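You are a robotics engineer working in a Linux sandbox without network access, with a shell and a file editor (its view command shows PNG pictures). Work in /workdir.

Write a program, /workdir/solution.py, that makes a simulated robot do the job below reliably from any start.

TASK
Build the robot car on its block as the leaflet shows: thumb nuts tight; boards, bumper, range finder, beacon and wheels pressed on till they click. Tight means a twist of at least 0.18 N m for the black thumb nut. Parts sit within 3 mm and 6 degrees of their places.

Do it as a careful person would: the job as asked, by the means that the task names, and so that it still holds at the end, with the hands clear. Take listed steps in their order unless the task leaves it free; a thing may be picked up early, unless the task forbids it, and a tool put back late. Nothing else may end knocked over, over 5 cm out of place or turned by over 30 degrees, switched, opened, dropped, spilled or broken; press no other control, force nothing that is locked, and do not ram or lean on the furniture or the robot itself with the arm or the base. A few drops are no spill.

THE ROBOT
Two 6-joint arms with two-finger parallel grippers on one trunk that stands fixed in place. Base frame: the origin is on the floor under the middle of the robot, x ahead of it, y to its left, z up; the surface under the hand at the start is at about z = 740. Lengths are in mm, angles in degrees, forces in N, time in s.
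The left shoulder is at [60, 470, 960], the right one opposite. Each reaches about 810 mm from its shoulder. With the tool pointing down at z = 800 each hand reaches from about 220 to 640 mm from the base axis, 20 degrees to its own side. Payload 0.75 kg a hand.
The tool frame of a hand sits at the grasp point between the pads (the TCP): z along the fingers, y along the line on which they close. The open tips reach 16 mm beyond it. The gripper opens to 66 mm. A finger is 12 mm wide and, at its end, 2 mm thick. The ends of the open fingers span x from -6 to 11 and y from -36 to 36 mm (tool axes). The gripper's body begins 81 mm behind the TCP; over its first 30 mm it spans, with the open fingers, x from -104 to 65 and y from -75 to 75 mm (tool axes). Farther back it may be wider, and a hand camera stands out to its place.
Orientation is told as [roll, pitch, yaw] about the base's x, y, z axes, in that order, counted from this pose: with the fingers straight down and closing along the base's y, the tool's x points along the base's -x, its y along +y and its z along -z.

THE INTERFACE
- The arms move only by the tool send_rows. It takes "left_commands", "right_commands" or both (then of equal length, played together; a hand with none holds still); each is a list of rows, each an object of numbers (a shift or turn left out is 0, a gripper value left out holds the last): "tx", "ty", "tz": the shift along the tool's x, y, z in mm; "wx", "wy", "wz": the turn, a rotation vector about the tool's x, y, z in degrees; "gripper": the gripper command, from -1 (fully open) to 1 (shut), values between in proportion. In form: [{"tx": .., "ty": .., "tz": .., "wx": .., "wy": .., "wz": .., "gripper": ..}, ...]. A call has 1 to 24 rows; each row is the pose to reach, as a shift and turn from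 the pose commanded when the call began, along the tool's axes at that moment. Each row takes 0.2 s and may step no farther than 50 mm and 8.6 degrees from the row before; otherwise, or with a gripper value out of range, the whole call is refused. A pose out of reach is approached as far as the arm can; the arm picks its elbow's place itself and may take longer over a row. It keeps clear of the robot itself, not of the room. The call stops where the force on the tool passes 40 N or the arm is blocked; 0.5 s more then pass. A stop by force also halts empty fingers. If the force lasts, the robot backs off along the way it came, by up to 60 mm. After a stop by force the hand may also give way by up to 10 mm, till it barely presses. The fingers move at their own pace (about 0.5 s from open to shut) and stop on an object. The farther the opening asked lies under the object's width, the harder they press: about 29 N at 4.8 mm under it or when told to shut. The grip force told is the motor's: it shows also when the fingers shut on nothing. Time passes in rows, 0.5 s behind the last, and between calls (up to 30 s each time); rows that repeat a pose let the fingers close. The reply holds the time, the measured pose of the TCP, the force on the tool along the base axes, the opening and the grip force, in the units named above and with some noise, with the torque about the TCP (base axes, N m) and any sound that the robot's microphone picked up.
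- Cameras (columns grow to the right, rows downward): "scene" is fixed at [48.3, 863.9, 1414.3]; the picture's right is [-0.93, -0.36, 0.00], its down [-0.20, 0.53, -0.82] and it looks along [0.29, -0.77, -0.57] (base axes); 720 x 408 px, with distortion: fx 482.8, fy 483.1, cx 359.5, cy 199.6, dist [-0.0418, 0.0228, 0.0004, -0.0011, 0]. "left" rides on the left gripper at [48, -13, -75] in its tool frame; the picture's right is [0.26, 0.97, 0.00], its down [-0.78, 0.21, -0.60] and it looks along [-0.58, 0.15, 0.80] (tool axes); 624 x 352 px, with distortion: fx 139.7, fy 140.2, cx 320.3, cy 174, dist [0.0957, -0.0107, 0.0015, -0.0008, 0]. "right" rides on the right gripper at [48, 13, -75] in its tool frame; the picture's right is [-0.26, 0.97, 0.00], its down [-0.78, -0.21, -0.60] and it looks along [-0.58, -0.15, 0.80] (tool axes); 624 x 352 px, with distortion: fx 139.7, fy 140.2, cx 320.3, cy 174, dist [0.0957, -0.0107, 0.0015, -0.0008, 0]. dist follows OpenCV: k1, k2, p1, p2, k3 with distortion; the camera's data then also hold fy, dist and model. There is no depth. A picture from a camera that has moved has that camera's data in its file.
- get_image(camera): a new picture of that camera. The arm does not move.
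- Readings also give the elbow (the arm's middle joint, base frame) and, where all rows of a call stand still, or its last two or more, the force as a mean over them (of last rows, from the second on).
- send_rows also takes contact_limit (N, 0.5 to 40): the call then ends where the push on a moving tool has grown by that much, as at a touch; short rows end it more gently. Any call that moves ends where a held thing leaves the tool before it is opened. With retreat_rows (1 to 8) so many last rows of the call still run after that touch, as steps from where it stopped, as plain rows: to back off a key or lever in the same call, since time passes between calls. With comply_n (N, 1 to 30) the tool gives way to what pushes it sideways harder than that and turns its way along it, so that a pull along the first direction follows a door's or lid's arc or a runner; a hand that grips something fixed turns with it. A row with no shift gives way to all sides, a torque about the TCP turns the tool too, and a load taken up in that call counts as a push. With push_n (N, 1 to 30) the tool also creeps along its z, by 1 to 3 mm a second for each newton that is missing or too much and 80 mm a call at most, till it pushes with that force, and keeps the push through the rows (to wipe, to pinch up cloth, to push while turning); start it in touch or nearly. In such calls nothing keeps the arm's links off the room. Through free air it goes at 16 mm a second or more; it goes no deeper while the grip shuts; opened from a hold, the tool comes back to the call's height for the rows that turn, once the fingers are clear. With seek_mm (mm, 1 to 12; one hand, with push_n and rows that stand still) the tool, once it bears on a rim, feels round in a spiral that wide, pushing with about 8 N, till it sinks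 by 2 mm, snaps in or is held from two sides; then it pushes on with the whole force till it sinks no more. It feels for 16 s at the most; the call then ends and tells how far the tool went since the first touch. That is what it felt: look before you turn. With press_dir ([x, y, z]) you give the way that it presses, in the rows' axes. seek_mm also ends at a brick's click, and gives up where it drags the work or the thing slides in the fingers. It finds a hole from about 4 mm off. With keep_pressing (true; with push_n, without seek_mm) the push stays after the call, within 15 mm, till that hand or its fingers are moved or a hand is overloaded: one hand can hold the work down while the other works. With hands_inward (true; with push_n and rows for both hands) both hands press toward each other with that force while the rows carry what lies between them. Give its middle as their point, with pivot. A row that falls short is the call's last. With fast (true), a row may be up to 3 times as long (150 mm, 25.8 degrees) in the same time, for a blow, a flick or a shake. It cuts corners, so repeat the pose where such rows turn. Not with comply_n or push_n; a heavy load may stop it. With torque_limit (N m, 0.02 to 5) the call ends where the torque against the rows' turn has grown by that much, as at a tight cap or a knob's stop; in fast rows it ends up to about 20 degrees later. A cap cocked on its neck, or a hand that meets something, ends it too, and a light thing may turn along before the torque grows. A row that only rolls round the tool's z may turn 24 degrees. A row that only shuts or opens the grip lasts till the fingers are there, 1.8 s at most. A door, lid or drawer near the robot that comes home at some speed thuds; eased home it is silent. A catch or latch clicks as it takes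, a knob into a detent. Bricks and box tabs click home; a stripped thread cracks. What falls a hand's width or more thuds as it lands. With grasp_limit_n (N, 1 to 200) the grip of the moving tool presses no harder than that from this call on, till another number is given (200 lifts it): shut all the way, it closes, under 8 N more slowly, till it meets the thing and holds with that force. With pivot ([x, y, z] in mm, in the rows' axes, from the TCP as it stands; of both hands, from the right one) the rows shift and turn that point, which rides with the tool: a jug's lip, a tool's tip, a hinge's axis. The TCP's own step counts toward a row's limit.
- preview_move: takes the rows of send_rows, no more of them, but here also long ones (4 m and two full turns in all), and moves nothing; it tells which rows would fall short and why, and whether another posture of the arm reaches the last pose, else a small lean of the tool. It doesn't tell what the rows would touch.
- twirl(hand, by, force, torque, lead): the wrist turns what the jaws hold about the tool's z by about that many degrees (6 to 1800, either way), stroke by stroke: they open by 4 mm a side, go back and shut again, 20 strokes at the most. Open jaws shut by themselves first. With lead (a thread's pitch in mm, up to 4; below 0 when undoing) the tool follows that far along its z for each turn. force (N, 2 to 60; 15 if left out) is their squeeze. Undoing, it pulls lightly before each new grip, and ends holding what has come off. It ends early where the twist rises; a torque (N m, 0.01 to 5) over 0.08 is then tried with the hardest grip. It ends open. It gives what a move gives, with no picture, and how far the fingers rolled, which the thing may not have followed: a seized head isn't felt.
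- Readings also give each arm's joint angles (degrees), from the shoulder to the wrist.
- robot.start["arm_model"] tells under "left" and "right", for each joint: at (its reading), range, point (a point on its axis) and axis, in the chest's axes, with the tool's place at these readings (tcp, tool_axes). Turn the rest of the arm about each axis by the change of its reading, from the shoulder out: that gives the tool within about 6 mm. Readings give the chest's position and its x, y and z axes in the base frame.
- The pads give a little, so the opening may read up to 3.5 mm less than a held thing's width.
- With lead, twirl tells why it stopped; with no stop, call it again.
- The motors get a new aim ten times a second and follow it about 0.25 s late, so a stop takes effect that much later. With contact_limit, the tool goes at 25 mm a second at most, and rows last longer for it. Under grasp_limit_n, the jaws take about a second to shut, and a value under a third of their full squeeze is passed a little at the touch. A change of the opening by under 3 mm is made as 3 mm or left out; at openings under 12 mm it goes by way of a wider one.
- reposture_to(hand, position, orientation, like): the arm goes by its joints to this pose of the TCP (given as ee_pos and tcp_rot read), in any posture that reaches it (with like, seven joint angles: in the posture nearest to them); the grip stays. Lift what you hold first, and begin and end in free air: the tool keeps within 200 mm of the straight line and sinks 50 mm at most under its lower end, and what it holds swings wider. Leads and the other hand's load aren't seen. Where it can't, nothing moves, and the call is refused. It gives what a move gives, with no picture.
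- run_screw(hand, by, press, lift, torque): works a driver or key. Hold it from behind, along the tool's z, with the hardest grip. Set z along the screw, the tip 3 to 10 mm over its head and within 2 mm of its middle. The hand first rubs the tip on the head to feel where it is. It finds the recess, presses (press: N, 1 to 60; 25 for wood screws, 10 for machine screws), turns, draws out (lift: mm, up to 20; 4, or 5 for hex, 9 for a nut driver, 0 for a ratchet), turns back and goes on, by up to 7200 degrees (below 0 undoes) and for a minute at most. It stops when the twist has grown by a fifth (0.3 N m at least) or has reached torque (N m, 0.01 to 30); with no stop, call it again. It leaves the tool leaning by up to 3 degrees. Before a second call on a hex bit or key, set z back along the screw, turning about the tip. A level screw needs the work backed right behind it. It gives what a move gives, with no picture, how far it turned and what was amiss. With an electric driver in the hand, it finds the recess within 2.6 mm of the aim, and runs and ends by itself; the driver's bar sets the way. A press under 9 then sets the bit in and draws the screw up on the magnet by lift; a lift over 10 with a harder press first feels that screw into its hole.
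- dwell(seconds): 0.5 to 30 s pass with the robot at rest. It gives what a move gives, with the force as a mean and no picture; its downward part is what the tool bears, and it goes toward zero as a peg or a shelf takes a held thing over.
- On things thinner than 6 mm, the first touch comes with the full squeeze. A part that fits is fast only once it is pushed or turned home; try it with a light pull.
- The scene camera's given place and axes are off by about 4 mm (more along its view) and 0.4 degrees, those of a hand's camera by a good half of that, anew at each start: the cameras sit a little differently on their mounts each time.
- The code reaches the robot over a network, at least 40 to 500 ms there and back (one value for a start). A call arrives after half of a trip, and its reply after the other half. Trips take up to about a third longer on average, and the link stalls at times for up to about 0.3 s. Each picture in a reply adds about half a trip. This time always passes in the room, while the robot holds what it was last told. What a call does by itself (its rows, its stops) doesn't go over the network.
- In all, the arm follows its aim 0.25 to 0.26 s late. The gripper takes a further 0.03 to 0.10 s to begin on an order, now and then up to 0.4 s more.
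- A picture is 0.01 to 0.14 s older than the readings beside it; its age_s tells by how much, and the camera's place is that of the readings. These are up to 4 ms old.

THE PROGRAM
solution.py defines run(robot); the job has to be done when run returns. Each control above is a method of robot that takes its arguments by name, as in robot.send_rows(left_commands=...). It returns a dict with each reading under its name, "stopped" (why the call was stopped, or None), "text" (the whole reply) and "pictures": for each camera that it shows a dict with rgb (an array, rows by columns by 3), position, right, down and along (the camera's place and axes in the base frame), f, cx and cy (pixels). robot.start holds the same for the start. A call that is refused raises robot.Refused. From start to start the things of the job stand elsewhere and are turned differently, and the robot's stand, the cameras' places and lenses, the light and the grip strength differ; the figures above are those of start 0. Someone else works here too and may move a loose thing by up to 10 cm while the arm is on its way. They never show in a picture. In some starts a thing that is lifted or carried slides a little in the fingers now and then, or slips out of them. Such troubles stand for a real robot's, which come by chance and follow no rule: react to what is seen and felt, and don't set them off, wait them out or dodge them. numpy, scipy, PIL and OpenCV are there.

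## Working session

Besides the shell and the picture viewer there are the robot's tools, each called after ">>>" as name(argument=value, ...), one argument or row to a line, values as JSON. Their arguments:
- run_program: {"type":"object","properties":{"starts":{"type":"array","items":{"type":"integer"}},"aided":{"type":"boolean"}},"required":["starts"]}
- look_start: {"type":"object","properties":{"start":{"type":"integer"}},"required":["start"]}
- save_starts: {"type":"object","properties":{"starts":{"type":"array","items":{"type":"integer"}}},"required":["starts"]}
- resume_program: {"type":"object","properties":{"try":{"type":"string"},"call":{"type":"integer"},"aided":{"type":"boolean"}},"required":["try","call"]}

Start 0 reads:
time: 0.0
left_ee_pos: [365.6, 200.8, 1040.4]
left_tcp_rot: [0.5, 0.7, -0.2]
left_contact_force: [0.0, -0.8, -0.4]
left_wrist_torque: [0.04, 0.01, -0.02]
left_grip_width: 66.0
left_grip_force: 0.1
left_joint angles: [41.3, 10.0, 0.0, 81.0, 0.1, 89.9, 41.1]
left_elbow: [143.1, 397.0, 1245.1]
right_ee_pos: [333.7, -111.2, 986.3]
right_tcp_rot: [-0.6, 0.5, 0.2]
right_contact_force: [0.1, 1.1, -0.1]
right_wrist_torque: [0.04, -0.02, -0.01]
right_grip_width: 66.0
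right_grip_force: 0.0
right_joint angles: [52.6, 19.5, 0.0, 77.6, 0.1, 83.7, 52.3]
right_elbow: [154.8, -346.0, 1222.9]
chest position: [0.2, 0.1, 960.1]
chest axes: [[1.0, -0.0002, 0.0], [0.0002, 1.0, 0.0], [0.0, 0.0, 1.0]]
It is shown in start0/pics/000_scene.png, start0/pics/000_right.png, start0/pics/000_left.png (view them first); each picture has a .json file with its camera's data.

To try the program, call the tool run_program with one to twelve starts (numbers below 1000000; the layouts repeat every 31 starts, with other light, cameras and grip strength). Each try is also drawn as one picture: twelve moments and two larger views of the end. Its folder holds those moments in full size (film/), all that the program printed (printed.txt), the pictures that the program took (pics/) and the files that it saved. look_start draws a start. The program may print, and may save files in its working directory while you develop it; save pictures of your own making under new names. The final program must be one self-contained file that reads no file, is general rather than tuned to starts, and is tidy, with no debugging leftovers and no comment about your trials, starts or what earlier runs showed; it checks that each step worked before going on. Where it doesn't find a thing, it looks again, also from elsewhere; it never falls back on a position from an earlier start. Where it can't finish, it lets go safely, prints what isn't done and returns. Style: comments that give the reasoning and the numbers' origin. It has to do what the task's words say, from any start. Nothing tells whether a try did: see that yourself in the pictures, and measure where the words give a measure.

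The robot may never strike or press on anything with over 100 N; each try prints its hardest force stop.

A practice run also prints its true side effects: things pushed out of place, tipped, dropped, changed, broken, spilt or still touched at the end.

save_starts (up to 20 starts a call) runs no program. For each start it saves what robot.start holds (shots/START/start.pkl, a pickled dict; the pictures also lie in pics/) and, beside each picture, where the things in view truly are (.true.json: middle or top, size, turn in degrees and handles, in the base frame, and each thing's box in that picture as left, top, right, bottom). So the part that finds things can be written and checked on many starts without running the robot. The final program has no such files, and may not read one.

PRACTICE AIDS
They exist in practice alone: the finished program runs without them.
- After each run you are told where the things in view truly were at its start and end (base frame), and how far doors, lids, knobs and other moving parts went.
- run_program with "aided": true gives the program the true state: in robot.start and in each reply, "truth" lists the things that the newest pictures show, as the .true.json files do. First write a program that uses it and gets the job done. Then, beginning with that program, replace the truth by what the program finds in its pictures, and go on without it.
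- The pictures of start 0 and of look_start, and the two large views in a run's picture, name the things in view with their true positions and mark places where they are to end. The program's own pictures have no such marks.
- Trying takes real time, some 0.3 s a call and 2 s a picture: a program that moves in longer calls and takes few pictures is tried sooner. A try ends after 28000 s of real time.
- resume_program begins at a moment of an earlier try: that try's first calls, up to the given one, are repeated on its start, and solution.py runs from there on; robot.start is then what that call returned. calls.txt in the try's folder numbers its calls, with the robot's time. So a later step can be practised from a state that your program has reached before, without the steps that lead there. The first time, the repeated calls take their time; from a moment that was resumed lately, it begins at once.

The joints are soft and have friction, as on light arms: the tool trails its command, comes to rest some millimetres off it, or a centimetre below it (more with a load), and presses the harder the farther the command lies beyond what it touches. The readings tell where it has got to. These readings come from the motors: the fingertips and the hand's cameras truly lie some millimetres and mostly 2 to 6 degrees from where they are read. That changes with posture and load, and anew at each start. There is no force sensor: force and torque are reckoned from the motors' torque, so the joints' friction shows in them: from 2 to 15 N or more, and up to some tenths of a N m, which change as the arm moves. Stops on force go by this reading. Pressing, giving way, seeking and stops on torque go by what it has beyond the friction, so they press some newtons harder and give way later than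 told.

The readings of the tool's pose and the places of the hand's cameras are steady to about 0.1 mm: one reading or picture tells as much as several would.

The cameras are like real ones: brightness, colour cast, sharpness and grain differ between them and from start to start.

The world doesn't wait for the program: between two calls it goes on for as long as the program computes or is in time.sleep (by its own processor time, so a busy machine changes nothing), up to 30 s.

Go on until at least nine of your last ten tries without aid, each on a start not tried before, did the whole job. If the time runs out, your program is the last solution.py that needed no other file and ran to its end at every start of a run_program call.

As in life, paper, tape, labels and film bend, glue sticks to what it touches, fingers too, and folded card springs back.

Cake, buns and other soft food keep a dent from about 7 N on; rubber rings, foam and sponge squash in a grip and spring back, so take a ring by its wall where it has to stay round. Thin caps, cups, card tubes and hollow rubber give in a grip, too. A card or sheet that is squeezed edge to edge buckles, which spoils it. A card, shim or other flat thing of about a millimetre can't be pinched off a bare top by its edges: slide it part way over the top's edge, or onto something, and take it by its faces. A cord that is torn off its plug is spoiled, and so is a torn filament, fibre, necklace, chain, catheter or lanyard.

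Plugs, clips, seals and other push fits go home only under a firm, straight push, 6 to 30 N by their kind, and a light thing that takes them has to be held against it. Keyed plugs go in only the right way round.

```bash
cd /workdir; ls -laR . | head -50; cat start0/pics/*.json; nproc; free -g; python3 -c "import cv2, scipy, numpy; print(cv2.__version__, scipy.__version__, numpy.__version__)"; pip list 2>/dev/null
```

```text
.:
total 16
drwxr-xr-x  4 agent agent 4096 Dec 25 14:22 .
drwxr-xr-x 22 root  root  4096 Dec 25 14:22 ..
drwxr-xr-x  2 agent agent 4096 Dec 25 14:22 pics
drwxr-xr-x  3 agent agent 4096 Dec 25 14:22 start0

./pics:
total 8
drwxr-xr-x 2 agent agent 4096 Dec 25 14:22 .
drwxr-xr-x 4 agent agent 4096 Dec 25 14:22 ..

./start0:
total 12
drwxr-xr-x 3 agent agent 4096 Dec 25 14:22 .
drwxr-xr-x 4 agent agent 4096 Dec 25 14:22 ..
drwxr-xr-x 2 agent agent 4096 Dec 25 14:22 pics

./start0/pics:
total 984
drwxr-xr-x 2 agent agent   4096 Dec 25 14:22 .
drwxr-xr-x 3 agent agent   4096 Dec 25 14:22 ..
-rw-r--r-- 1 agent agent    274 Jan  1  1970 000_left.json
-rw-r--r-- 1 agent agent 279038 Jan  1  1970 000_left.png
-rw-r--r-- 1 agent agent    275 Jan  1  1970 000_right.json
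-rw-r--r-- 1 agent agent 341354 Jan  1  1970 000_right.png
-rw-r--r-- 1 agent agent    273 Jan  1  1970 000_scene.json
-rw-r--r-- 1 agent agent 358741 Jan  1  1970 000_scene.png
{"position": [319.5, 187.8, 1116.8], "right": [-0.253, 0.9674, 0.0111], "down": [0.7845, 0.1984, 0.5876], "along": [0.5662, 0.1574, -0.8091], "f": 139.7, "cx": 320.3, "cy": 174.0, "fy": 140.2, "dist": [0.0957, -0.0107, 0.0015, -0.0008, 0], "model": "radial", "age_s": 0.018}{"position": [286.9, -98.1, 1060.8], "right": [0.2512, 0.9678, -0.0136], "down": [0.7831, -0.195, 0.5906], "along": [0.5689, -0.159, -0.8069], "f": 139.7, "cx": 320.3, "cy": 174.0, "fy": 140.2, "dist": [0.0957, -0.0107, 0.0015, -0.0008, 0], "model": "radial", "age_s": 0.046}{"position": [48.3, 863.9, 1414.3], "right": [-0.9336, -0.3582, 0.0], "down": [-0.204, 0.5317, -0.822], "along": [0.2944, -0.7675, -0.5694], "f": 482.8, "cx": 359.5, "cy": 199.6, "fy": 483.1, "dist": [-0.0418, 0.0228, 0.0004, -0.0011, 0], "model": "radial", "age_s": 0.022}2
               total        used        free      shared  buff/cache   available
Mem:               3           0           3           0           0           3
Swap:              0           0           0
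4.12.0 1.16.1 2.3.5
```

View /workdir/start0/pics/000_scene.png

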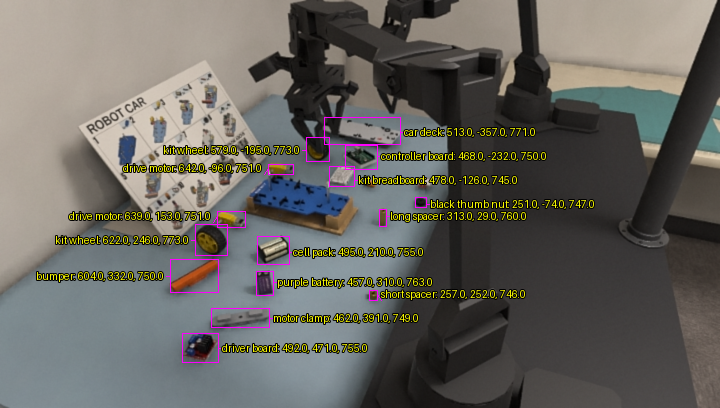

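View /workdir/start0/pics/000_right.png

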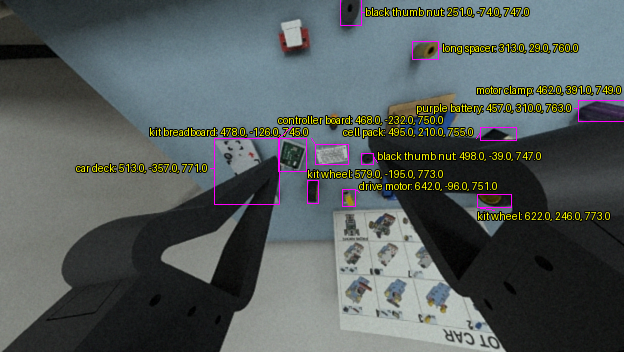

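View /workdir/start0/pics/000_left.png

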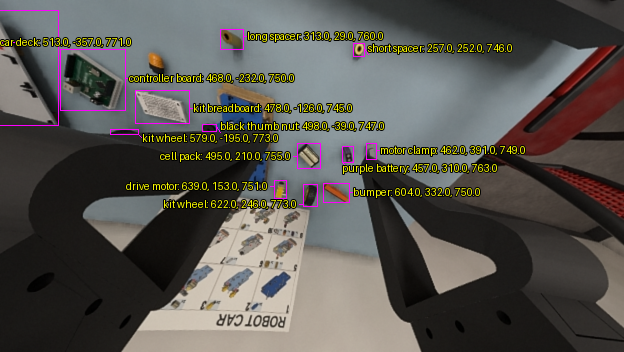

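>>> save_starts(
  starts=[0,1,2,3,4,5,6,7,8,9,10,11,12,13,14,15],
)

```text
shots/0: start.pkl, pics/000_scene.true.json, pics/000_right.true.json, pics/000_left.true.json
shots/1: start.pkl, pics/000_scene.true.json, pics/000_right.true.json, pics/000_left.true.json
shots/2: start.pkl, pics/000_scene.true.json, pics/000_right.true.json, pics/000_left.true.json
shots/3: start.pkl, pics/000_scene.true.json, pics/000_right.true.json, pics/000_left.true.json
shots/4: start.pkl, pics/000_scene.true.json, pics/000_right.true.json, pics/000_left.true.json
shots/5: start.pkl, pics/000_scene.true.json, pics/000_right.true.json, pics/000_left.true.json
shots/6: start.pkl, pics/000_scene.true.json, pics/000_right.true.json, pics/000_left.true.json
shots/7: start.pkl, pics/000_scene.true.json, pics/000_right.true.json, pics/000_left.true.json
shots/8: start.pkl, pics/000_scene.true.json, pics/000_right.true.json, pics/000_left.true.json
shots/9: start.pkl, pics/000_scene.true.json, pics/000_right.true.json, pics/000_left.true.json
shots/10: start.pkl, pics/000_scene.true.json, pics/000_right.true.json, pics/000_left.true.json
shots/11: start.pkl, pics/000_scene.true.json, pics/000_right.true.json, pics/000_left.true.json
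shots/12: start.pkl, pics/000_scene.true.json, pics/000_right.true.json, pics/000_left.true.json
shots/13: start.pkl, pics/000_scene.true.json, pics/000_right.true.json, pics/000_left.true.json
shots/14: start.pkl, pics/000_scene.true.json, pics/000_right.true.json, pics/000_left.true.json
shots/15: start.pkl, pics/000_scene.true.json, pics/000_right.true.json, pics/000_left.true.json
```

>>> look_start(
  start=1,
)

```text
time: 0.0
left_ee_pos: [261.0, 124.5, 1078.2]
left_tcp_rot: [0.8, 0.4, -0.2]
left_contact_force: [-0.6, -0.1, -0.1]
left_wrist_torque: [0.03, 0.07, 0.02]
left_grip_width: 66.0
left_grip_force: 0.0
left_joint angles: [59.8, 8.7, 0.0, 75.4, 0.0, 96.8, 59.6]
left_elbow: [113.0, 380.0, 1246.9]
right_ee_pos: [337.2, -101.9, 985.5]
right_tcp_rot: [-0.7, 0.4, 0.2]
right_contact_force: [-0.4, 0.0, -0.6]
right_wrist_torque: [-0.02, 0.01, 0.0]
right_grip_width: 66.0
right_grip_force: 0.0
right_joint angles: [53.1, 21.5, 0.0, 74.6, -0.1, 84.7, 52.8]
right_elbow: [158.8, -338.1, 1216.8]
chest position: [-0.0, 0.1, 960.0]
chest axes: [[1.0, 0.0, 0.0], [0.0, 1.0, 0.0], [0.0, 0.0, 1.0]]
pictures: runs/002_start1/pics/000_scene.png, runs/002_start1/pics/000_right.png, runs/002_start1/pics/000_left.png
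```

```bash
cd /workdir; ls -R shots/0 runs; cat shots/0/pics/000_scene.true.json; echo; cat shots/0/pics/000_right.true.json; echo; python3 -c "
import pickle
d=pickle.load(open('shots/0/start.pkl','rb'))
for k,v in d.items():
    if k=='pictures':
        for c,p in v.items():
            print(c,{a:(b if a!='rgb' else b.shape) for a,b in p.items()})
    else: print(k,':',v)
"
```

```text
runs:
002_start1

runs/002_start1:
pics

runs/002_start1/pics:
000_left.json
000_left.png
000_right.json
000_right.png
000_scene.json
000_scene.png

shots/0:
pics
start.pkl

shots/0/pics:
000_left.json
000_left.png
000_left.true.json
000_right.json
000_right.png
000_right.true.json
000_scene.json
000_scene.png
000_scene.true.json
{"time_s": 0.0, "things": [{"name": "drive motor", "centre": [639.0, 153.0, 751.0], "size": [22.0, 65.0, 36.0], "yaw": 177.0, "tilt": 90, "foot_top_z": [740.0, 762.0], "box": [217, 211, 245, 227]}, {"name": "drive motor", "centre": [642.0, -96.0, 751.0], "size": [22.0, 65.0, 36.0], "yaw": 15.0, "tilt": 90, "foot_top_z": [740.0, 762.0], "box": [268, 164, 293, 174]}, {"name": "motor clamp", "centre": [462.0, 391.0, 749.0], "size": [102.0, 22.0, 18.0], "yaw": 33.0, "tilt": 0, "foot_top_z": [740.0, 758.0], "box": [211, 308, 269, 327]}, {"name": "cell pack", "centre": [495.0, 210.0, 755.0], "size": [58.0, 31.0, 30.0], "yaw": -124.0, "tilt": 0, "foot_top_z": [740.0, 770.0], "box": [257, 236, 289, 264]}, {"name": "short spacer", "centre": [257.0, 252.0, 746.0], "size": [15.0, 15.0, 13.0], "yaw": 70.0, "tilt": 0, "foot_top_z": [740.0, 753.0], "box": [369, 290, 377, 300]}, {"name": "long spacer", "centre": [313.0, 29.0, 760.0], "size": [15.0, 15.0, 40.0], "yaw": 120.0, "tilt": 0, "foot_top_z": [740.0, 780.0], "box": [379, 209, 386, 226]}, {"name": "car deck", "centre":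 [513.0, -357.0, 771.0], "size": [86.0, 229.0, 22.0], "yaw": -94.0, "tilt": 0, "foot_top_z": [760.0, 782.0], "box": [324, 117, 400, 144]}, {"name": "purple battery", "centre": [457.0, 310.0, 763.0], "size": [26.0, 17.0, 46.0], "yaw": -150.0, "tilt": 0, "foot_top_z": [740.0, 786.0], "box": [256, 271, 273, 295]}, {"name": "kit wheel", "centre": [622.0, 246.0, 773.0], "size": [65.0, 65.0, 26.0], "yaw": 86.0, "tilt": 90, "foot_top_z": [740.0, 805.0], "box": [195, 224, 227, 255]}, {"name": "kit wheel", "centre": [579.0, -195.0, 773.0], "size": [65.0, 65.0, 26.0], "yaw": 79.0, "tilt": 90, "foot_top_z": [740.0, 805.0], "box": [306, 137, 329, 161]}, {"name": "driver board", "centre": [492.0, 471.0, 755.0], "size": [43.0, 43.0, 30.0], "yaw": -84.0, "tilt": 0, "foot_top_z": [740.0, 770.0], "box": [182, 333, 218, 362]}, {"name": "bumper", "centre": [604.0, 332.0, 750.0], "size": [100.0, 18.0, 20.0], "yaw": 68.0, "tilt": 0, "foot_top_z": [740.0, 760.0], "box": [170, 259, 218, 292]}, {"name": "black thumb nut", "centre": [251.0, -74.0, 747.0], "size": [25.0, 25.0, 15.0], "yaw": -42.0, "tilt": 0, "foot_top_z": [740.0, 755.0], "box": [415, 197, 426, 207]}, {"name": "black thumb nut", "centre": [498.0, -39.0, 747.0], "size": [25.0, 25.0, 15.0], "yaw": 72.0, "tilt": 0, "foot_top_z": [740.0, 755.0]}, {"name": "kit breadboard", "centre": [478.0, -126.0, 745.0], "size": [76.0, 44.0, 10.0], "yaw": -87.0, "tilt": 0, "foot_top_z": [740.0, 749.0], "box": [329, 166, 354, 186]}, {"name": "controller board", "centre": [468.0, -232.0, 750.0], "size": [78.0, 60.0, 20.0], "yaw": -30.0, "tilt": 0, "foot_top_z": [740.0, 760.0], "box": [345, 145, 377, 169]}]}
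{"time_s": 0.0, "things": [{"name": "drive motor", "centre": [639.0, 153.0, 751.0], "size": [22.0, 65.0, 36.0], "yaw": 177.0, "tilt": 90, "foot_top_z": [740.0, 762.0]}, {"name": "drive motor", "centre": [642.0, -96.0, 751.0], "size": [22.0, 65.0, 36.0], "yaw": 15.0, "tilt": 90, "foot_top_z": [740.0, 762.0], "box": [342, 189, 355, 206]}, {"name": "motor clamp", "centre": [462.0, 391.0, 749.0], "size": [102.0, 22.0, 18.0], "yaw": 33.0, "tilt": 0, "foot_top_z": [740.0, 758.0], "box": [640, 79, 665, 123]}, {"name": "cell pack", "centre": [495.0, 210.0, 755.0], "size": [58.0, 31.0, 30.0], "yaw": -124.0, "tilt": 0, "foot_top_z": [740.0, 770.0], "box": [480, 127, 516, 140]}, {"name": "short spacer", "centre": [257.0, 252.0, 746.0], "size": [15.0, 15.0, 13.0], "yaw": 70.0, "tilt": 0, "foot_top_z": [740.0, 753.0]}, {"name": "long spacer", "centre": [313.0, 29.0, 760.0], "size": [15.0, 15.0, 40.0], "yaw": 120.0, "tilt": 0, "foot_top_z": [740.0, 780.0], "box": [412, 41, 438, 59]}, {"name": "car deck", "centre": [513.0, -357.0, 771.0], "size": [86.0, 229.0, 22.0], "yaw": -94.0, "tilt": 0, "foot_top_z": [760.0, 782.0], "box": [214, 138, 279, 204]}, {"name": "purple battery", "centre": [457.0, 310.0, 763.0], "size": [26.0, 17.0, 46.0], "yaw": -150.0, "tilt": 0, "foot_top_z": [740.0, 786.0], "box": [578, 100, 640, 121]}, {"name": "kit wheel", "centre": [622.0, 246.0, 773.0], "size": [65.0, 65.0, 26.0], "yaw": 86.0, "tilt": 90, "foot_top_z": [740.0, 805.0], "box": [477, 194, 511, 207]}, {"name": "kit wheel", "centre": [579.0, -195.0, 773.0], "size": [65.0, 65.0, 26.0], "yaw": 79.0, "tilt": 90, "foot_top_z": [740.0, 805.0], "box": [307, 180, 318, 203]}, {"name": "driver board", "centre": [492.0, 471.0, 755.0], "size": [43.0, 43.0, 30.0], "yaw": -84.0, "tilt": 0, "foot_top_z": [740.0, 770.0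]}, {"name": "bumper", "centre": [604.0, 332.0, 750.0], "size": [100.0, 18.0, 20.0], "yaw": 68.0, "tilt": 0, "foot_top_z": [740.0, 760.0]}, {"name": "black thumb nut", "centre": [251.0, -74.0, 747.0], "size": [25.0, 25.0, 15.0], "yaw": -42.0, "tilt": 0, "foot_top_z": [740.0, 755.0], "box": [340, -4, 361, 25]}, {"name": "black thumb nut", "centre": [498.0, -39.0, 747.0], "size": [25.0, 25.0, 15.0], "yaw": 72.0, "tilt": 0, "foot_top_z": [740.0, 755.0], "box": [361, 153, 373, 164]}, {"name": "kit breadboard", "centre": [478.0, -126.0, 745.0], "size": [76.0, 44.0, 10.0], "yaw": -87.0, "tilt": 0, "foot_top_z": [740.0, 749.0], "box": [315, 144, 348, 164]}, {"name": "controller board", "centre": [468.0, -232.0, 750.0], "size": [78.0, 60.0, 20.0], "yaw": -30.0, "tilt": 0, "foot_top_z": [740.0, 760.0], "box": [278, 138, 306, 171]}]}
stopped : None
text : time: 0.0
left_ee_pos: [365.6, 200.8, 1040.4]
left_tcp_rot: [0.5, 0.7, -0.2]
left_contact_force: [0.0, -0.8, -0.4]
left_wrist_torque: [0.04, 0.01, -0.02]
left_grip_width: 66.0
left_grip_force: 0.1
left_joint angles: [41.3, 10.0, 0.0, 81.0, 0.1, 89.9, 41.1]
left_elbow: [143.1, 397.0, 1245.1]
right_ee_pos: [333.7, -111.2, 986.3]
right_tcp_rot: [-0.6, 0.5, 0.2]
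right_contact_force: [0.1, 1.1, -0.1]
right_wrist_torque: [0.04, -0.02, -0.01]
right_grip_width: 66.0
right_grip_force: 0.0
right_joint angles: [52.6, 19.5, 0.0, 77.6, 0.1, 83.7, 52.3]
right_elbow: [154.8, -346.0, 1222.9]
chest position: [0.2, 0.1, 960.1]
chest axes: [[1.0, -0.0002, 0.0], [0.0002, 1.0, 0.0], [0.0, 0.0, 1.0]]
time : 0.0
left_ee_pos : [365.6, 200.8, 1040.4]
left_tcp_rot : [0.5, 0.7, -0.2]
left_contact_force : [0.0, -0.8, -0.4]
left_wrist_torque : [0.04, 0.01, -0.02]
left_grip_width : 66.0
left_grip_force : 0.1
left_joint angles : [41.3, 10.0, 0.0, 81.0, 0.1, 89.9, 41.1]
left_elbow : [143.1, 397.0, 1245.1]
right_ee_pos : [333.7, -111.2, 986.3]
right_tcp_rot : [-0.6, 0.5, 0.2]
right_contact_force : [0.1, 1.1, -0.1]
right_wrist_torque : [0.04, -0.02, -0.01]
right_grip_width : 66.0
right_grip_force : 0.0
right_joint angles : [52.6, 19.5, 0.0, 77.6, 0.1, 83.7, 52.3]
right_elbow : [154.8, -346.0, 1222.9]
chest position : [0.2, 0.1, 960.1]
chest axes : [[1.0, -0.0002, 0.0], [0.0002, 1.0, 0.0], [0.0, 0.0, 1.0]]
scene {'position': array([  48.3,  863.9, 1414.3]), 'right': array([-0.9336, -0.3582,  0.    ]), 'down': array([-0.204 ,  0.5317, -0.822 ]), 'along': array([ 0.2944, -0.7675, -0.5694]), 'f': 482.8, 'cx': 359.5, 'cy': 199.6, 'fy': 483.1, 'dist': array([-0.0418,  0.0228,  0.0004, -0.0011,  0.    ]), 'model': 'radial', 'age_s': 0.022, 'rgb': (408, 720, 3)}
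right {'position': array([ 286.9,  -98.1, 1060.8]), 'right': array([ 0.2512,  0.9678, -0.0136]), 'down': array([ 0.7831, -0.195 ,  0.5906]), 'along': array([ 0.5689, -0.159 , -0.8069]), 'f': 139.7, 'cx': 320.3, 'cy': 174.0, 'fy': 140.2, 'dist': array([ 0.0957, -0.0107,  0.0015, -0.0008,  0.    ]), 'model': 'radial', 'age_s': 0.046, 'rgb': (352, 624, 3)}
left {'position': array([ 319.5,  187.8, 1116.8]), 'right': array([-0.253 ,  0.9674,  0.0111]), 'down': array([0.7845, 0.1984, 0.5876]), 'along': array([ 0.5662,  0.1574, -0.8091]), 'f': 139.7, 'cx': 320.3, 'cy': 174.0, 'fy': 140.2, 'dist': array([ 0.0957, -0.0107,  0.0015, -0.0008,  0.    ]), 'model': 'radial', 'age_s': 0.018, 'rgb': (352, 624, 3)}
arm_model : {'left': {'at': [41.33, 9.95, 0.0, 81.02, 0.13, 89.95, 41.07], 'range': [[-175.0, 175.0], [-104.0, 70.0], [0.0, 0.0], [2.0, 178.0], [-175.0, 175.0], [-105.0, 126.0], [-175.0, 175.0]], 'point': [[60.0, 470.0, -48.1], [60.0, 470.0, 0.0], [60.0, 470.0, 0.0], [143.0, 397.0, 285.2], [293.1, 265.0, 281.8], [368.2, 199.0, 280.1], [366.8, 199.9, 175.4]], 'axis': [[0.0, 0.0, -1.0], [0.6604, 0.751, 0.0], [0.0, 0.0, 0.0], [0.6604, 0.751, 0.0], [-0.7509, 0.6603, 0.0169], [0.6603, 0.751, -0.0022], [0.0135, -0.0089, 0.9999]], 'slides': [False, False, False, False, False, False, False], 'tcp': [365.6, 200.7, 80.4], 'tool_axes': [[-0.9999, 0.0036, 0.0127], [0.0037, 1.0, 0.0088], [-0.0127, 0.0089, -0.9999]]}, 'right': {'at': [52.61, 19.51, 0.0, 77.57, 0.12, 83.73, 52.3], 'range': [[-175.0, 175.0], [-104.0, 70.0], [0.0, 0.0], [2.0, 178.0], [-175.0, 175.0], [-105.0, 126.0], [-175.0, 175.0]], 'point': [[60.0, -470.0, -48.0], [60.0, -470.0, 0.0], [60.0, -470.0, 0.0], [154.9, -345.8, 262.9], [275.4, -188.1, 238.2], [335.7, -109.2, 225.9], [334.6, -110.3, 121.1]], 'axis': [[0.0, 0.0, 1.0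], [-0.7946, 0.6072, 0.0], [0.0, 0.0, 0.0], [-0.7946, 0.6072, 0.0], [0.6026, 0.7885, -0.1233], [-0.7944, 0.6074, 0.0021], [-0.0103, -0.01, -0.9999]], 'slides': [False, False, False, False, False, False, False], 'tcp': [333.7, -111.2, 26.2], 'tool_axes': [[-0.9999, -0.0044, 0.0096], [-0.0045, 0.9999, -0.01], [-0.0095, -0.01, -0.9999]]}}
```

View /workdir/runs/002_start1/pics/000_scene.png

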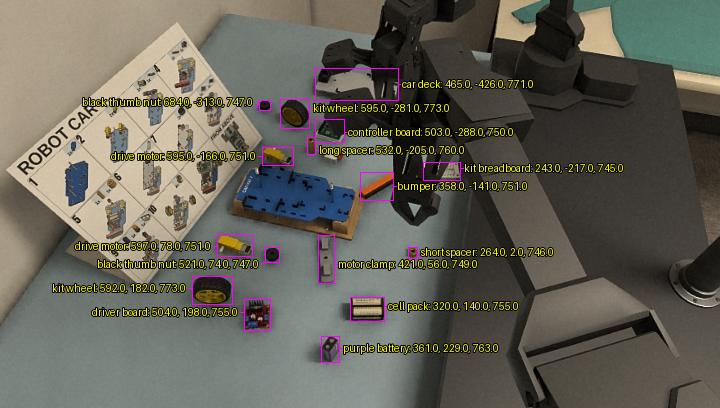

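```bash
cd /workdir; python3 -c "
import json,glob
for s in range(16):
    al={}
    for c in ['scene','left','right']:
        d=json.load(open(f'shots/{s}/pics/000_{c}.true.json'))
        for t in d['things']:
            al[(t['name'],tuple(t['centre']))]=t
    print('--- start',s,len(al), [k for k in d if k!='things'])
    for k,t in al.items():
        print('  ',t['name'],t['centre'],t['size'],t.get('yaw'),t.get('tilt'),t.get('foot_top_z'),{a:b for a,b in t.items() if a not in('name','centre','size','yaw','tilt','foot_top_z','box')})
" | head -150
mkdir -p tmp; python3 -c "
from PIL import Image
import pickle
for s in range(16):
    d=pickle.load(open(f'shots/{s}/start.pkl','rb'))
    Image.fromarray(d['pictures']['scene']['rgb']).resize((1800,1020),Image.LANCZOS).save(f'tmp/scene{s}.png')
    print(s,d['pictures']['scene']['position'],d['pictures']['scene']['along'],d['pictures']['scene']['f'],d['pictures']['left']['f'],d['pictures']['left']['dist'],d['left_ee_pos'],d['right_ee_pos'], d['arm_model']['left']['point'][1],d['chest position'])
"
```

```text
--- start 0 16 ['time_s']
   drive motor [639.0, 153.0, 751.0] [22.0, 65.0, 36.0] 177.0 90 [740.0, 762.0] {}
   drive motor [642.0, -96.0, 751.0] [22.0, 65.0, 36.0] 15.0 90 [740.0, 762.0] {}
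   motor clamp [462.0, 391.0, 749.0] [102.0, 22.0, 18.0] 33.0 0 [740.0, 758.0] {}
   cell pack [495.0, 210.0, 755.0] [58.0, 31.0, 30.0] -124.0 0 [740.0, 770.0] {}
   short spacer [257.0, 252.0, 746.0] [15.0, 15.0, 13.0] 70.0 0 [740.0, 753.0] {}
   long spacer [313.0, 29.0, 760.0] [15.0, 15.0, 40.0] 120.0 0 [740.0, 780.0] {}
   car deck [513.0, -357.0, 771.0] [86.0, 229.0, 22.0] -94.0 0 [760.0, 782.0] {}
   purple battery [457.0, 310.0, 763.0] [26.0, 17.0, 46.0] -150.0 0 [740.0, 786.0] {}
   kit wheel [622.0, 246.0, 773.0] [65.0, 65.0, 26.0] 86.0 90 [740.0, 805.0] {}
   kit wheel [579.0, -195.0, 773.0] [65.0, 65.0, 26.0] 79.0 90 [740.0, 805.0] {}
   driver board [492.0, 471.0, 755.0] [43.0, 43.0, 30.0] -84.0 0 [740.0, 770.0] {}
   bumper [604.0, 332.0, 750.0] [100.0, 18.0, 20.0] 68.0 0 [740.0, 760.0] {}
   black thumb nut [251.0, -74.0, 747.0] [25.0, 25.0, 15.0] -42.0 0 [740.0, 755.0] {}
   black thumb nut [498.0, -39.0, 747.0] [25.0, 25.0, 15.0] 72.0 0 [740.0, 755.0] {}
   kit breadboard [478.0, -126.0, 745.0] [76.0, 44.0, 10.0] -87.0 0 [740.0, 749.0] {}
   controller board [468.0, -232.0, 750.0] [78.0, 60.0, 20.0] -30.0 0 [740.0, 760.0] {}
--- start 1 16 ['time_s']
   drive motor [597.0, 78.0, 751.0] [22.0, 65.0, 36.0] 173.0 90 [740.0, 762.0] {}
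   drive motor [595.0, -166.0, 751.0] [22.0, 65.0, 36.0] -10.0 90 [740.0, 762.0] {}
   motor clamp [421.0, 56.0, 749.0] [102.0, 22.0, 18.0] -70.0 0 [740.0, 758.0] {}
   cell pack [320.0, 140.0, 755.0] [58.0, 31.0, 30.0] 15.0 0 [740.0, 770.0] {}
   short spacer [264.0, 2.0, 746.0] [15.0, 15.0, 13.0] 125.0 0 [740.0, 753.0] {}
   long spacer [532.0, -205.0, 760.0] [15.0, 15.0, 40.0] 170.0 0 [740.0, 780.0] {}
   car deck [465.0, -426.0, 771.0] [86.0, 229.0, 22.0] -91.0 0 [760.0, 782.0] {}
   purple battery [361.0, 229.0, 763.0] [26.0, 17.0, 46.0] -107.0 0 [740.0, 786.0] {}
   kit wheel [592.0, 182.0, 773.0] [65.0, 65.0, 26.0] 107.0 90 [740.0, 805.0] {}
   kit wheel [595.0, -281.0, 773.0] [65.0, 65.0, 26.0] 76.0 90 [740.0, 805.0] {}
   driver board [504.0, 198.0, 755.0] [43.0, 43.0, 30.0] 19.0 0 [740.0, 770.0] {}
   bumper [358.0, -141.0, 751.0] [100.0, 18.0, 20.0] -128.0 2 [739.0, 762.0] {}
   black thumb nut [521.0, 74.0, 747.0] [25.0, 25.0, 15.0] 122.0 0 [740.0, 755.0] {}
   black thumb nut [684.0, -313.0, 747.0] [25.0, 25.0, 15.0] -119.0 0 [740.0, 755.0] {}
   kit breadboard [243.0, -217.0, 745.0] [76.0, 44.0, 10.0] 14.0 0 [740.0, 749.0] {}
   controller board [503.0, -288.0, 750.0] [78.0, 60.0, 20.0] -98.0 0 [740.0, 760.0] {}
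--- start 2 16 ['time_s']
   drive motor [552.0, 239.0, 751.0] [22.0, 65.0, 36.0] -161.0 90 [740.0, 762.0] {}
   drive motor [504.0, -138.0, 751.0] [22.0, 65.0, 36.0] -9.0 90 [740.0, 762.0] {}
   motor clamp [423.0, 495.0, 749.0] [102.0, 22.0, 18.0] -68.0 0 [740.0, 758.0] {}
   cell pack [470.0, 284.0, 755.0] [58.0, 31.0, 30.0] 76.0 0 [740.0, 770.0] {}
   short spacer [423.0, -44.0, 746.0] [15.0, 15.0, 13.0] -148.0 0 [740.0, 753.0] {}
   long spacer [336.0, -78.0, 760.0] [15.0, 15.0, 40.0] 138.0 0 [740.0, 780.0] {}
   car deck [464.0, -319.0, 771.0] [86.0, 229.0, 22.0] -87.0 0 [760.0, 782.0] {}
   purple battery [506.0, 408.0, 763.0] [26.0, 17.0, 46.0] -33.0 0 [740.0, 786.0] {}
   kit wheel [697.0, 245.0, 773.0] [65.0, 65.0, 26.0] 67.0 90 [740.0, 805.0] {}
   kit wheel [596.0, -137.0, 773.0] [65.0, 65.0, 26.0] 88.0 90 [740.0, 805.0] {}
   driver board [532.0, 489.0, 755.0] [43.0, 43.0, 30.0] -14.0 0 [740.0, 770.0] {}
   bumper [579.0, 343.0, 750.0] [100.0, 18.0, 20.0] -127.0 0 [740.0, 760.0] {}
   black thumb nut [539.0, 138.0, 747.0] [25.0, 25.0, 15.0] 4.0 0 [740.0, 755.0] {}
   black thumb nut [473.0, -42.0, 747.0] [25.0, 25.0, 15.0] -145.0 0 [740.0, 755.0] {}
   kit breadboard [570.0, -201.0, 745.0] [76.0, 44.0, 10.0] -178.0 0 [740.0, 749.0] {}
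   controller board [412.0, -128.0, 750.0] [78.0, 60.0, 20.0] -83.0 0 [740.0, 760.0] {}
--- start 3 16 ['time_s']
   drive motor [505.0, 70.0, 751.0] [22.0, 65.0, 36.0] -155.0 90 [740.0, 762.0] {}
   drive motor [557.0, -218.0, 751.0] [22.0, 65.0, 36.0] 9.0 90 [740.0, 762.0] {}
   motor clamp [380.0, 217.0, 749.0] [102.0, 22.0, 18.0] 165.0 0 [740.0, 758.0] {}
   cell pack [481.0, 251.0, 755.0] [58.0, 31.0, 30.0] 69.0 0 [740.0, 770.0] {}
   short spacer [560.0, -130.0, 746.0] [15.0, 15.0, 13.0] -157.0 0 [740.0, 753.0] {}
   long spacer [503.0, 173.0, 760.0] [15.0, 15.0, 40.0] -116.0 0 [740.0, 780.0] {}
   car deck [546.0, -458.0, 771.0] [86.0, 229.0, 22.0] -66.0 0 [760.0, 782.0] {}
   purple battery [508.0, 345.0, 763.0] [26.0, 17.0, 46.0] 5.0 0 [740.0, 786.0] {}
   kit wheel [658.0, 139.0, 773.0] [65.0, 65.0, 26.0] 77.0 90 [740.0, 805.0] {}
   kit wheel [603.0, -292.0, 773.0] [65.0, 65.0, 26.0] 123.0 90 [740.0, 805.0] {}
   driver board [596.0, 214.0, 755.0] [43.0, 43.0, 30.0] -36.0 0 [740.0, 770.0] {}
   bumper [651.0, 312.0, 750.0] [100.0, 18.0, 20.0] 18.0 0 [740.0, 760.0] {}
   black thumb nut [605.0, 36.0, 747.0] [25.0, 25.0, 15.0] -139.0 0 [740.0, 755.0] {}
   black thumb nut [291.0, -42.0, 747.0] [25.0, 25.0, 15.0] 111.0 0 [740.0, 755.0] {}
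   kit breadboard [313.0, -138.0, 745.0] [76.0, 44.0, 10.0] 83.0 0 [740.0, 749.0] {}
   controller board [458.0, -274.0, 750.0] [78.0, 60.0, 20.0] -117.0 0 [740.0, 760.0] {}
--- start 4 16 ['time_s']
   drive motor [550.0, 125.0, 751.0] [22.0, 65.0, 36.0] -154.0 90 [740.0, 762.0] {}
   drive motor [599.0, -192.0, 751.0] [22.0, 65.0, 36.0] -1.0 90 [740.0, 762.0] {}
   motor clamp [527.0, 263.0, 749.0] [102.0, 22.0, 18.0] -70.0 0 [740.0, 758.0] {}
   cell pack [229.0, 111.0, 755.0] [58.0, 31.0, 30.0] 85.0 0 [740.0, 770.0] {}
   short spacer [305.0, 82.0, 746.0] [15.0, 15.0, 13.0] -130.0 0 [740.0, 753.0] {}
   long spacer [431.0, -182.0, 760.0] [15.0, 15.0, 40.0] 27.0 0 [740.0, 780.0] {}
   car deck [514.0, -429.0, 771.0] [86.0, 229.0, 22.0] -92.0 0 [760.0, 782.0] {}
   purple battery [305.0, 323.0, 763.0] [26.0, 17.0, 46.0] -142.0 0 [740.0, 786.0] {}
   kit wheel [487.0, 55.0, 773.0] [65.0, 65.0, 26.0] 90.0 90 [740.0, 805.0] {}
   kit wheel [691.0, -242.0, 773.0] [65.0, 65.0, 26.0] 91.0 90 [740.0, 805.0] {}
   driver board [494.0, 387.0, 755.0] [43.0, 43.0, 30.0] 133.0 0 [740.0, 770.0] {}
   bumper [380.0, 87.0, 750.0] [100.0, 18.0, 20.0] -92.0 0 [740.0, 760.0] {}
   black thumb nut [495.0, -144.0, 747.0] [25.0, 25.0, 15.0] 128.0 0 [740.0, 755.0] {}
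   black thumb nut [311.0, -299.0, 747.0] [25.0, 25.0, 15.0] 150.0 0 [740.0, 755.0] {}
   kit breadboard [331.0, -158.0, 745.0] [76.0, 44.0, 10.0] 135.0 0 [740.0, 749.0] {}
   controller board [497.0, -233.0, 750.0] [78.0, 60.0, 20.0] 86.0 0 [740.0, 760.0] {}
--- start 5 16 ['time_s']
   drive motor [632.0, 171.0, 751.0] [22.0, 65.0, 36.0] -161.0 90 [740.0, 762.0] {}
   drive motor [590.0, -53.0, 751.0] [22.0, 65.0, 36.0] 5.0 90 [740.0, 762.0] {}
   motor clamp [348.0, 182.0, 749.0] [102.0, 22.0, 18.0] -117.0 0 [740.0, 758.0] {}
   cell pack [430.0, 158.0, 755.0] [58.0, 31.0, 30.0] -17.0 0 [740.0, 770.0] {}
   long spacer [455.0, 287.0, 760.0] [15.0, 15.0, 40.0] -10.0 0 [740.0, 780.0] {}
   car deck [527.0, -312.0, 771.0] [86.0, 229.0, 22.0] -90.0 0 [760.0, 782.0] {}
   purple battery [256.0, 290.0, 763.0] [26.0, 17.0, 46.0] 4.0 0 [740.0, 786.0] {}
   kit wheel [621.0, 249.0, 773.0] [65.0, 65.0, 26.0] 86.0 90 [740.0, 805.0] {}
   kit wheel [544.0, -186.0, 773.0] [65.0, 65.0, 26.0] 114.0 90 [740.0, 805.0] {}
   driver board [483.0, 345.0, 755.0] [43.0, 43.0, 30.0] -162.0 0 [740.0, 770.0] {}
   bumper [318.0, 435.0, 750.0] [100.0, 18.0, 20.0] -152.0 0 [740.0, 760.0] {}
   black thumb nut [419.0, -183.0, 747.0] [25.0, 25.0, 15.0] 155.0 0 [740.0, 755.0] {}
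   black thumb nut [467.0, -32.0, 747.0] [25.0, 25.0, 15.0] 123.0 0 [740.0, 755.0] {}
   kit breadboard [283.0, -128.0, 745.0] [76.0, 44.0, 10.0] 151.0 0 [740.0, 749.0] {}
   controller board [313.0, -240.0, 750.0] [78.0, 60.0, 20.0] -44.0 0 [740.0, 760.0] {}
   range finder [637.0, -420.0, 749.0] [45.0, 19.0, 28.0] -125.0 90 [740.0, 759.0] {}
--- start 6 16 ['time_s']
   drive motor [662.0, 201.0, 751.0] [22.0, 65.0, 36.0] -172.0 90 [740.0, 762.0] {}
   drive motor [607.0, -59.0, 751.0] [22.0, 65.0, 36.0] -3.0 90 [740.0, 762.0] {}
   motor clamp [504.0, 213.0, 749.0] [102.0, 22.0, 18.0] -55.0 0 [740.0, 758.0] {}
   cell pack [517.0, 330.0, 755.0] [58.0, 31.0, 30.0] 46.0 0 [740.0, 770.0] {}
   short spacer [515.0, -46.0, 746.0] [15.0, 15.0, 13.0] -110.0 0 [740.0, 753.0] {}
   long spacer [378.0, 178.0, 760.0] [15.0, 15.0, 40.0] 81.0 0 [740.0, 780.0] {}
   car deck [512.0, -326.0, 771.0] [86.0, 229.0, 22.0] -90.0 0 [760.0, 782.0] {}
   purple battery [571.0, 187.0, 763.0] [26.0, 17.0, 46.0] -92.0 0 [740.0, 786.0] {}
   kit wheel [615.0, 270.0, 773.0] [65.0, 65.0, 26.0] 101.0 90 [740.0, 805.0] {}
   kit wheel [703.0, -163.0, 773.0] [65.0, 65.0, 26.0] 93.0 90 [740.0, 805.0] {}
   driver board [570.0, 402.0, 755.0] [43.0, 43.0, 30.0] 93.0 0 [740.0, 770.0] {}
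   bumper [653.0, 139.0, 750.0] [100.0, 18.0, 20.0] 6.0 0 [740.0, 760.0] {}
   black thumb nut [416.0, -60.0, 747.0] [25.0, 25.0, 15.0] 28.0 0 [740.0, 755.0] {}
   black thumb nut [427.0, 258.0, 747.0] [25.0, 25.0, 15.0] -111.0 0 [740.0, 755.0] {}
   kit breadboard [353.0, 82.0, 745.0] [76.0, 44.0, 10.0] -45.0 0 [740.0, 749.0] {}
   controller board [509.0, -150.0, 750.0] [78.0, 60.0, 20.0] -152.0 0 [740.0, 760.0] {}
--- start 7 16 ['time_s']
   drive motor [588.0, 119.0, 751.0] [22.0, 65.0, 36.0] -169.0 90 [740.0, 762.0] {}
   drive motor [609.0, -175.0, 751.0] [22.0, 65.0, 36.0] 32.0 90 [740.0, 762.0] {}
   motor clamp [690.0, 235.0, 749.0] [102.0, 22.0, 18.0] 11.0 0 [740.0, 758.0] {}
   cell pack [509.0, 96.0, 755.0] [58.0, 31.0, 30.0] -87.0 0 [740.0, 770.0] {}
   short spacer [376.0, 242.0, 746.0] [15.0, 15.0, 13.0] -87.0 0 [740.0, 753.0] {}
   long spacer [460.0, 66.0, 760.0] [15.0, 15.0, 40.0] 176.0 0 [740.0, 780.0] {}
   car deck [614.0, -431.0, 771.0] [86.0, 229.0, 22.0] -100.0 0 [760.0, 782.0] {}
   purple battery [340.0, 210.0, 763.0] [26.0, 17.0, 46.0] -68.0 0 [740.0, 786.0] {}
   kit wheel [522.0, 177.0, 773.0] [65.0, 65.0, 26.0] 89.0 90 [740.0, 805.0] {}
   kit wheel [588.0, -266.0, 773.0] [65.0, 65.0, 26.0] 95.0 90 [740.0, 805.0] {}
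   driver board [492.0, 289.0, 755.0] [43.0, 43.0, 30.0] -127.0 0 [740.0, 770.0] {}
   bumper [296.0, -79.0, 750.0] [100.0, 18.0, 20.0] 24.0 0 [740.0, 760.0] {}
   black thumb nut [352.0, -265.0, 747.0] [25.0, 25.0, 15.0] -109.0 0 [740.0, 755.0] {}
   black thumb nut [390.0, -151.0, 747.0] [25.0, 25.0, 15.0] 59.0 0 [740.0, 755.0] {}
   kit breadboard [333.0, 54.0, 745.0] [76.0, 44.0, 10.0] -5.0 0 [740.0, 749.0] {}
   controller board [476.0, -245.0, 750.0] [78.0, 60.0, 20.0] -116.0 0 [740.0, 760.0] {}
--- start 8 16 ['time_s']
   drive motor [587.0, 201.0, 751.0] [22.0, 65.0, 36.0] -177.0 90 [740.0, 762.0] {}
   drive motor [577.0, -52.0, 751.0] [22.0, 65.0, 36.0] 6.0 90 [740.0, 762.0] {}
   motor clamp [555.0, 364.0, 749.0] [102.0, 22.0, 18.0] 150.0 0 [740.0, 758.0] {}
   cell pack [455.0, 183.0, 755.0] [58.0, 31.0, 30.0] -64.0 0 [740.0, 770.0] {}
   short spacer [596.0, 153.0, 746.0] [15.0, 15.0, 13.0] -108.0 0 [740.0, 753.0] {}
   long spacer [401.0, 351.0, 760.0] [15.0, 15.0, 40.0] 169.0 0 [740.0, 780.0] {}
   car deck [420.0, -343.0, 771.0] [86.0, 229.0, 22.0] -75.0 0 [760.0, 782.0] {}
   purple battery [241.0, 323.0, 763.0] [26.0, 17.0, 46.0] 93.0 0 [740.0, 786.0] {}
   kit wheel [559.0, 288.0, 773.0] [65.0, 65.0, 26.0] 109.0 90 [740.0, 805.0] {}
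   kit wheel [578.0, -202.0, 773.0] [65.0, 65.0, 26.0] 102.0 90 [740.0, 805.0] {}
   driver board [378.0, 209.0, 755.0] [43.0, 43.0, 30.0] -62.0 0 [740.0, 770.0] {}
   bumper [448.0, 282.0, 750.0] [100.0, 18.0, 20.0] -9.0 0 [740.0, 760.0] {}
   black thumb nut [514.0, 172.0, 747.0] [25.0, 25.0, 15.0] -66.0 0 [740.0, 755.0] {}
0 [  48.3  863.9 1414.3] [ 0.2944 -0.7675 -0.5694] 482.8 139.7 [ 0.0957 -0.0107  0.0015 -0.0008  0.    ] [365.6, 200.8, 1040.4] [333.7, -111.2, 986.3] [60.0, 470.0, 0.0] [0.2, 0.1, 960.1]
1 [ 239.3  519.  1574.4] [ 0.1485 -0.5889 -0.7944] 505.2 139.7 [ 0.0957 -0.0107  0.0015 -0.0008  0.    ] [261.0, 124.5, 1078.2] [337.2, -101.9, 985.5] [60.0, 470.0, 0.0] [-0.0, 0.1, 960.0]
2 [ 244.3 -613.  1541.9] [ 0.2455  0.6231 -0.7427] 401.6 139.7 [ 0.0957 -0.0107  0.0015 -0.0008  0.    ] [303.2, 182.3, 1093.5] [281.4, -62.8, 1057.2] [60.0, 470.0, 0.0] [-0.0, -0.2, 960.0]
3 [ 114.7 -849.9 1405.3] [ 0.4319  0.699  -0.57  ] 485.5 139.7 [ 0.0957 -0.0107  0.0015 -0.0008  0.    ] [340.4, 92.8, 1018.6] [361.1, -208.5, 1026.6] [60.0, 470.0, 0.0] [-0.1, 0.1, 960.1]
4 [ 284.8  620.3 1664.2] [ 0.1985 -0.5282 -0.8256] 457.3 139.7 [ 0.0957 -0.0107  0.0015 -0.0008  0.    ] [275.6, 87.0, 1061.5] [311.8, -165.9, 1055.2] [60.0, 470.0, 0.0] [0.0, 0.1, 960.0]
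5 [-189.7 -922.3 2275.2] [ 0.3834  0.5187 -0.7641] 530.7 139.7 [ 0.0957 -0.0107  0.0015 -0.0008  0.    ] [315.8, 158.7, 1084.8] [328.1, -129.5, 1039.3] [60.0, 470.0, 0.0] [-0.1, 0.1, 959.9]
6 [ 160.1 -634.5 1486.8] [ 0.3945  0.6206 -0.6777] 440.5 139.7 [ 0.0957 -0.0107  0.0015 -0.0008  0.    ] [355.3, 220.1, 1056.0] [270.5, -101.5, 1057.2] [60.0, 470.0, 0.0] [0.0, -0.1, 959.9]
7 [  101.4 -1186.6  1623.5] [ 0.3331  0.7631 -0.5539] 530.7 139.7 [ 0.0957 -0.0107  0.0015 -0.0008  0.    ] [266.0, 113.0, 1068.8] [329.6, -125.3, 1030.9] [60.0, 470.0, 0.0] [0.2, 0.2, 959.9]
8 [ -71.1 -825.6 1718.7] [ 0.4017  0.6202 -0.6738] 530.7 139.7 [ 0.0957 -0.0107  0.0015 -0.0008  0.    ] [373.1, 347.3, 1055.6] [287.9, -21.1, 1048.6] [60.0, 470.0, 0.0] [-0.1, -0.1, 960.0]
9 [-127.6 -771.7 2330.7] [ 0.3351  0.4163 -0.8452] 530.7 139.7 [ 0.0957 -0.0107  0.0015 -0.0008  0.    ] [372.6, 187.2, 986.2] [278.1, -74.2, 1063.9] [60.0, 470.0, 0.0] [0.0, -0.0, 960.0]
10 [  88.7 -890.3 1390.5] [ 0.3014  0.7583 -0.578 ] 530.7 139.7 [ 0.0957 -0.0107  0.0015 -0.0008  0.    ] [282.8, 54.2, 1066.7] [360.8, -209.9, 1051.3] [60.0, 470.0, 0.0] [-0.0, 0.1, 960.1]
11 [ 196.  -732.8 1640.3] [ 0.2207  0.6018 -0.7676] 451.9 139.7 [ 0.0957 -0.0107  0.0015 -0.0008  0.    ] [268.4, 107.0, 1081.8] [313.4, -163.1, 1097.4] [60.0, 470.0, 0.0] [0.1, -0.0, 959.9]
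12 [ 173.1 -708.7 1587.6] [ 0.3019  0.6105 -0.7322] 459.4 139.7 [ 0.0957 -0.0107  0.0015 -0.0008  0.    ] [329.5, 126.8, 1035.0] [313.5, -162.7, 1044.9] [60.0, 470.0, 0.0] [-0.0, -0.0, 960.0]
13 [  88.5 -718.8 1623.4] [ 0.3778  0.5755 -0.7253] 472.5 139.7 [ 0.0957 -0.0107  0.0015 -0.0008  0.    ] [309.1, 170.9, 1057.3] [269.5, -103.6, 1060.4] [60.0, 470.0, 0.0] [-0.0, 0.1, 959.8]
14 [ 178.2 -782.3 1380. ] [ 0.2832  0.7679 -0.5745] 434.2 139.7 [ 0.0957 -0.0107  0.0015 -0.0008  0.    ] [396.3, 250.3, 1033.7] [343.7, -78.6, 1011.6] [60.0, 470.0, 0.0] [-0.1, 0.0, 959.9]
15 [ 164.9 -575.6 1733.3] [ 0.3233  0.502  -0.8022] 500.8 139.7 [ 0.0957 -0.0107  0.0015 -0.0008  0.    ] [427.3, 301.4, 1040.3] [336.3, -105.7, 986.5] [60.0, 470.0, 0.0] [-0.0, 0.1, 960.2]Exception ignored on flushing sys.stdout:
BrokenPipeError: [Errno 32] Broken pipe
```

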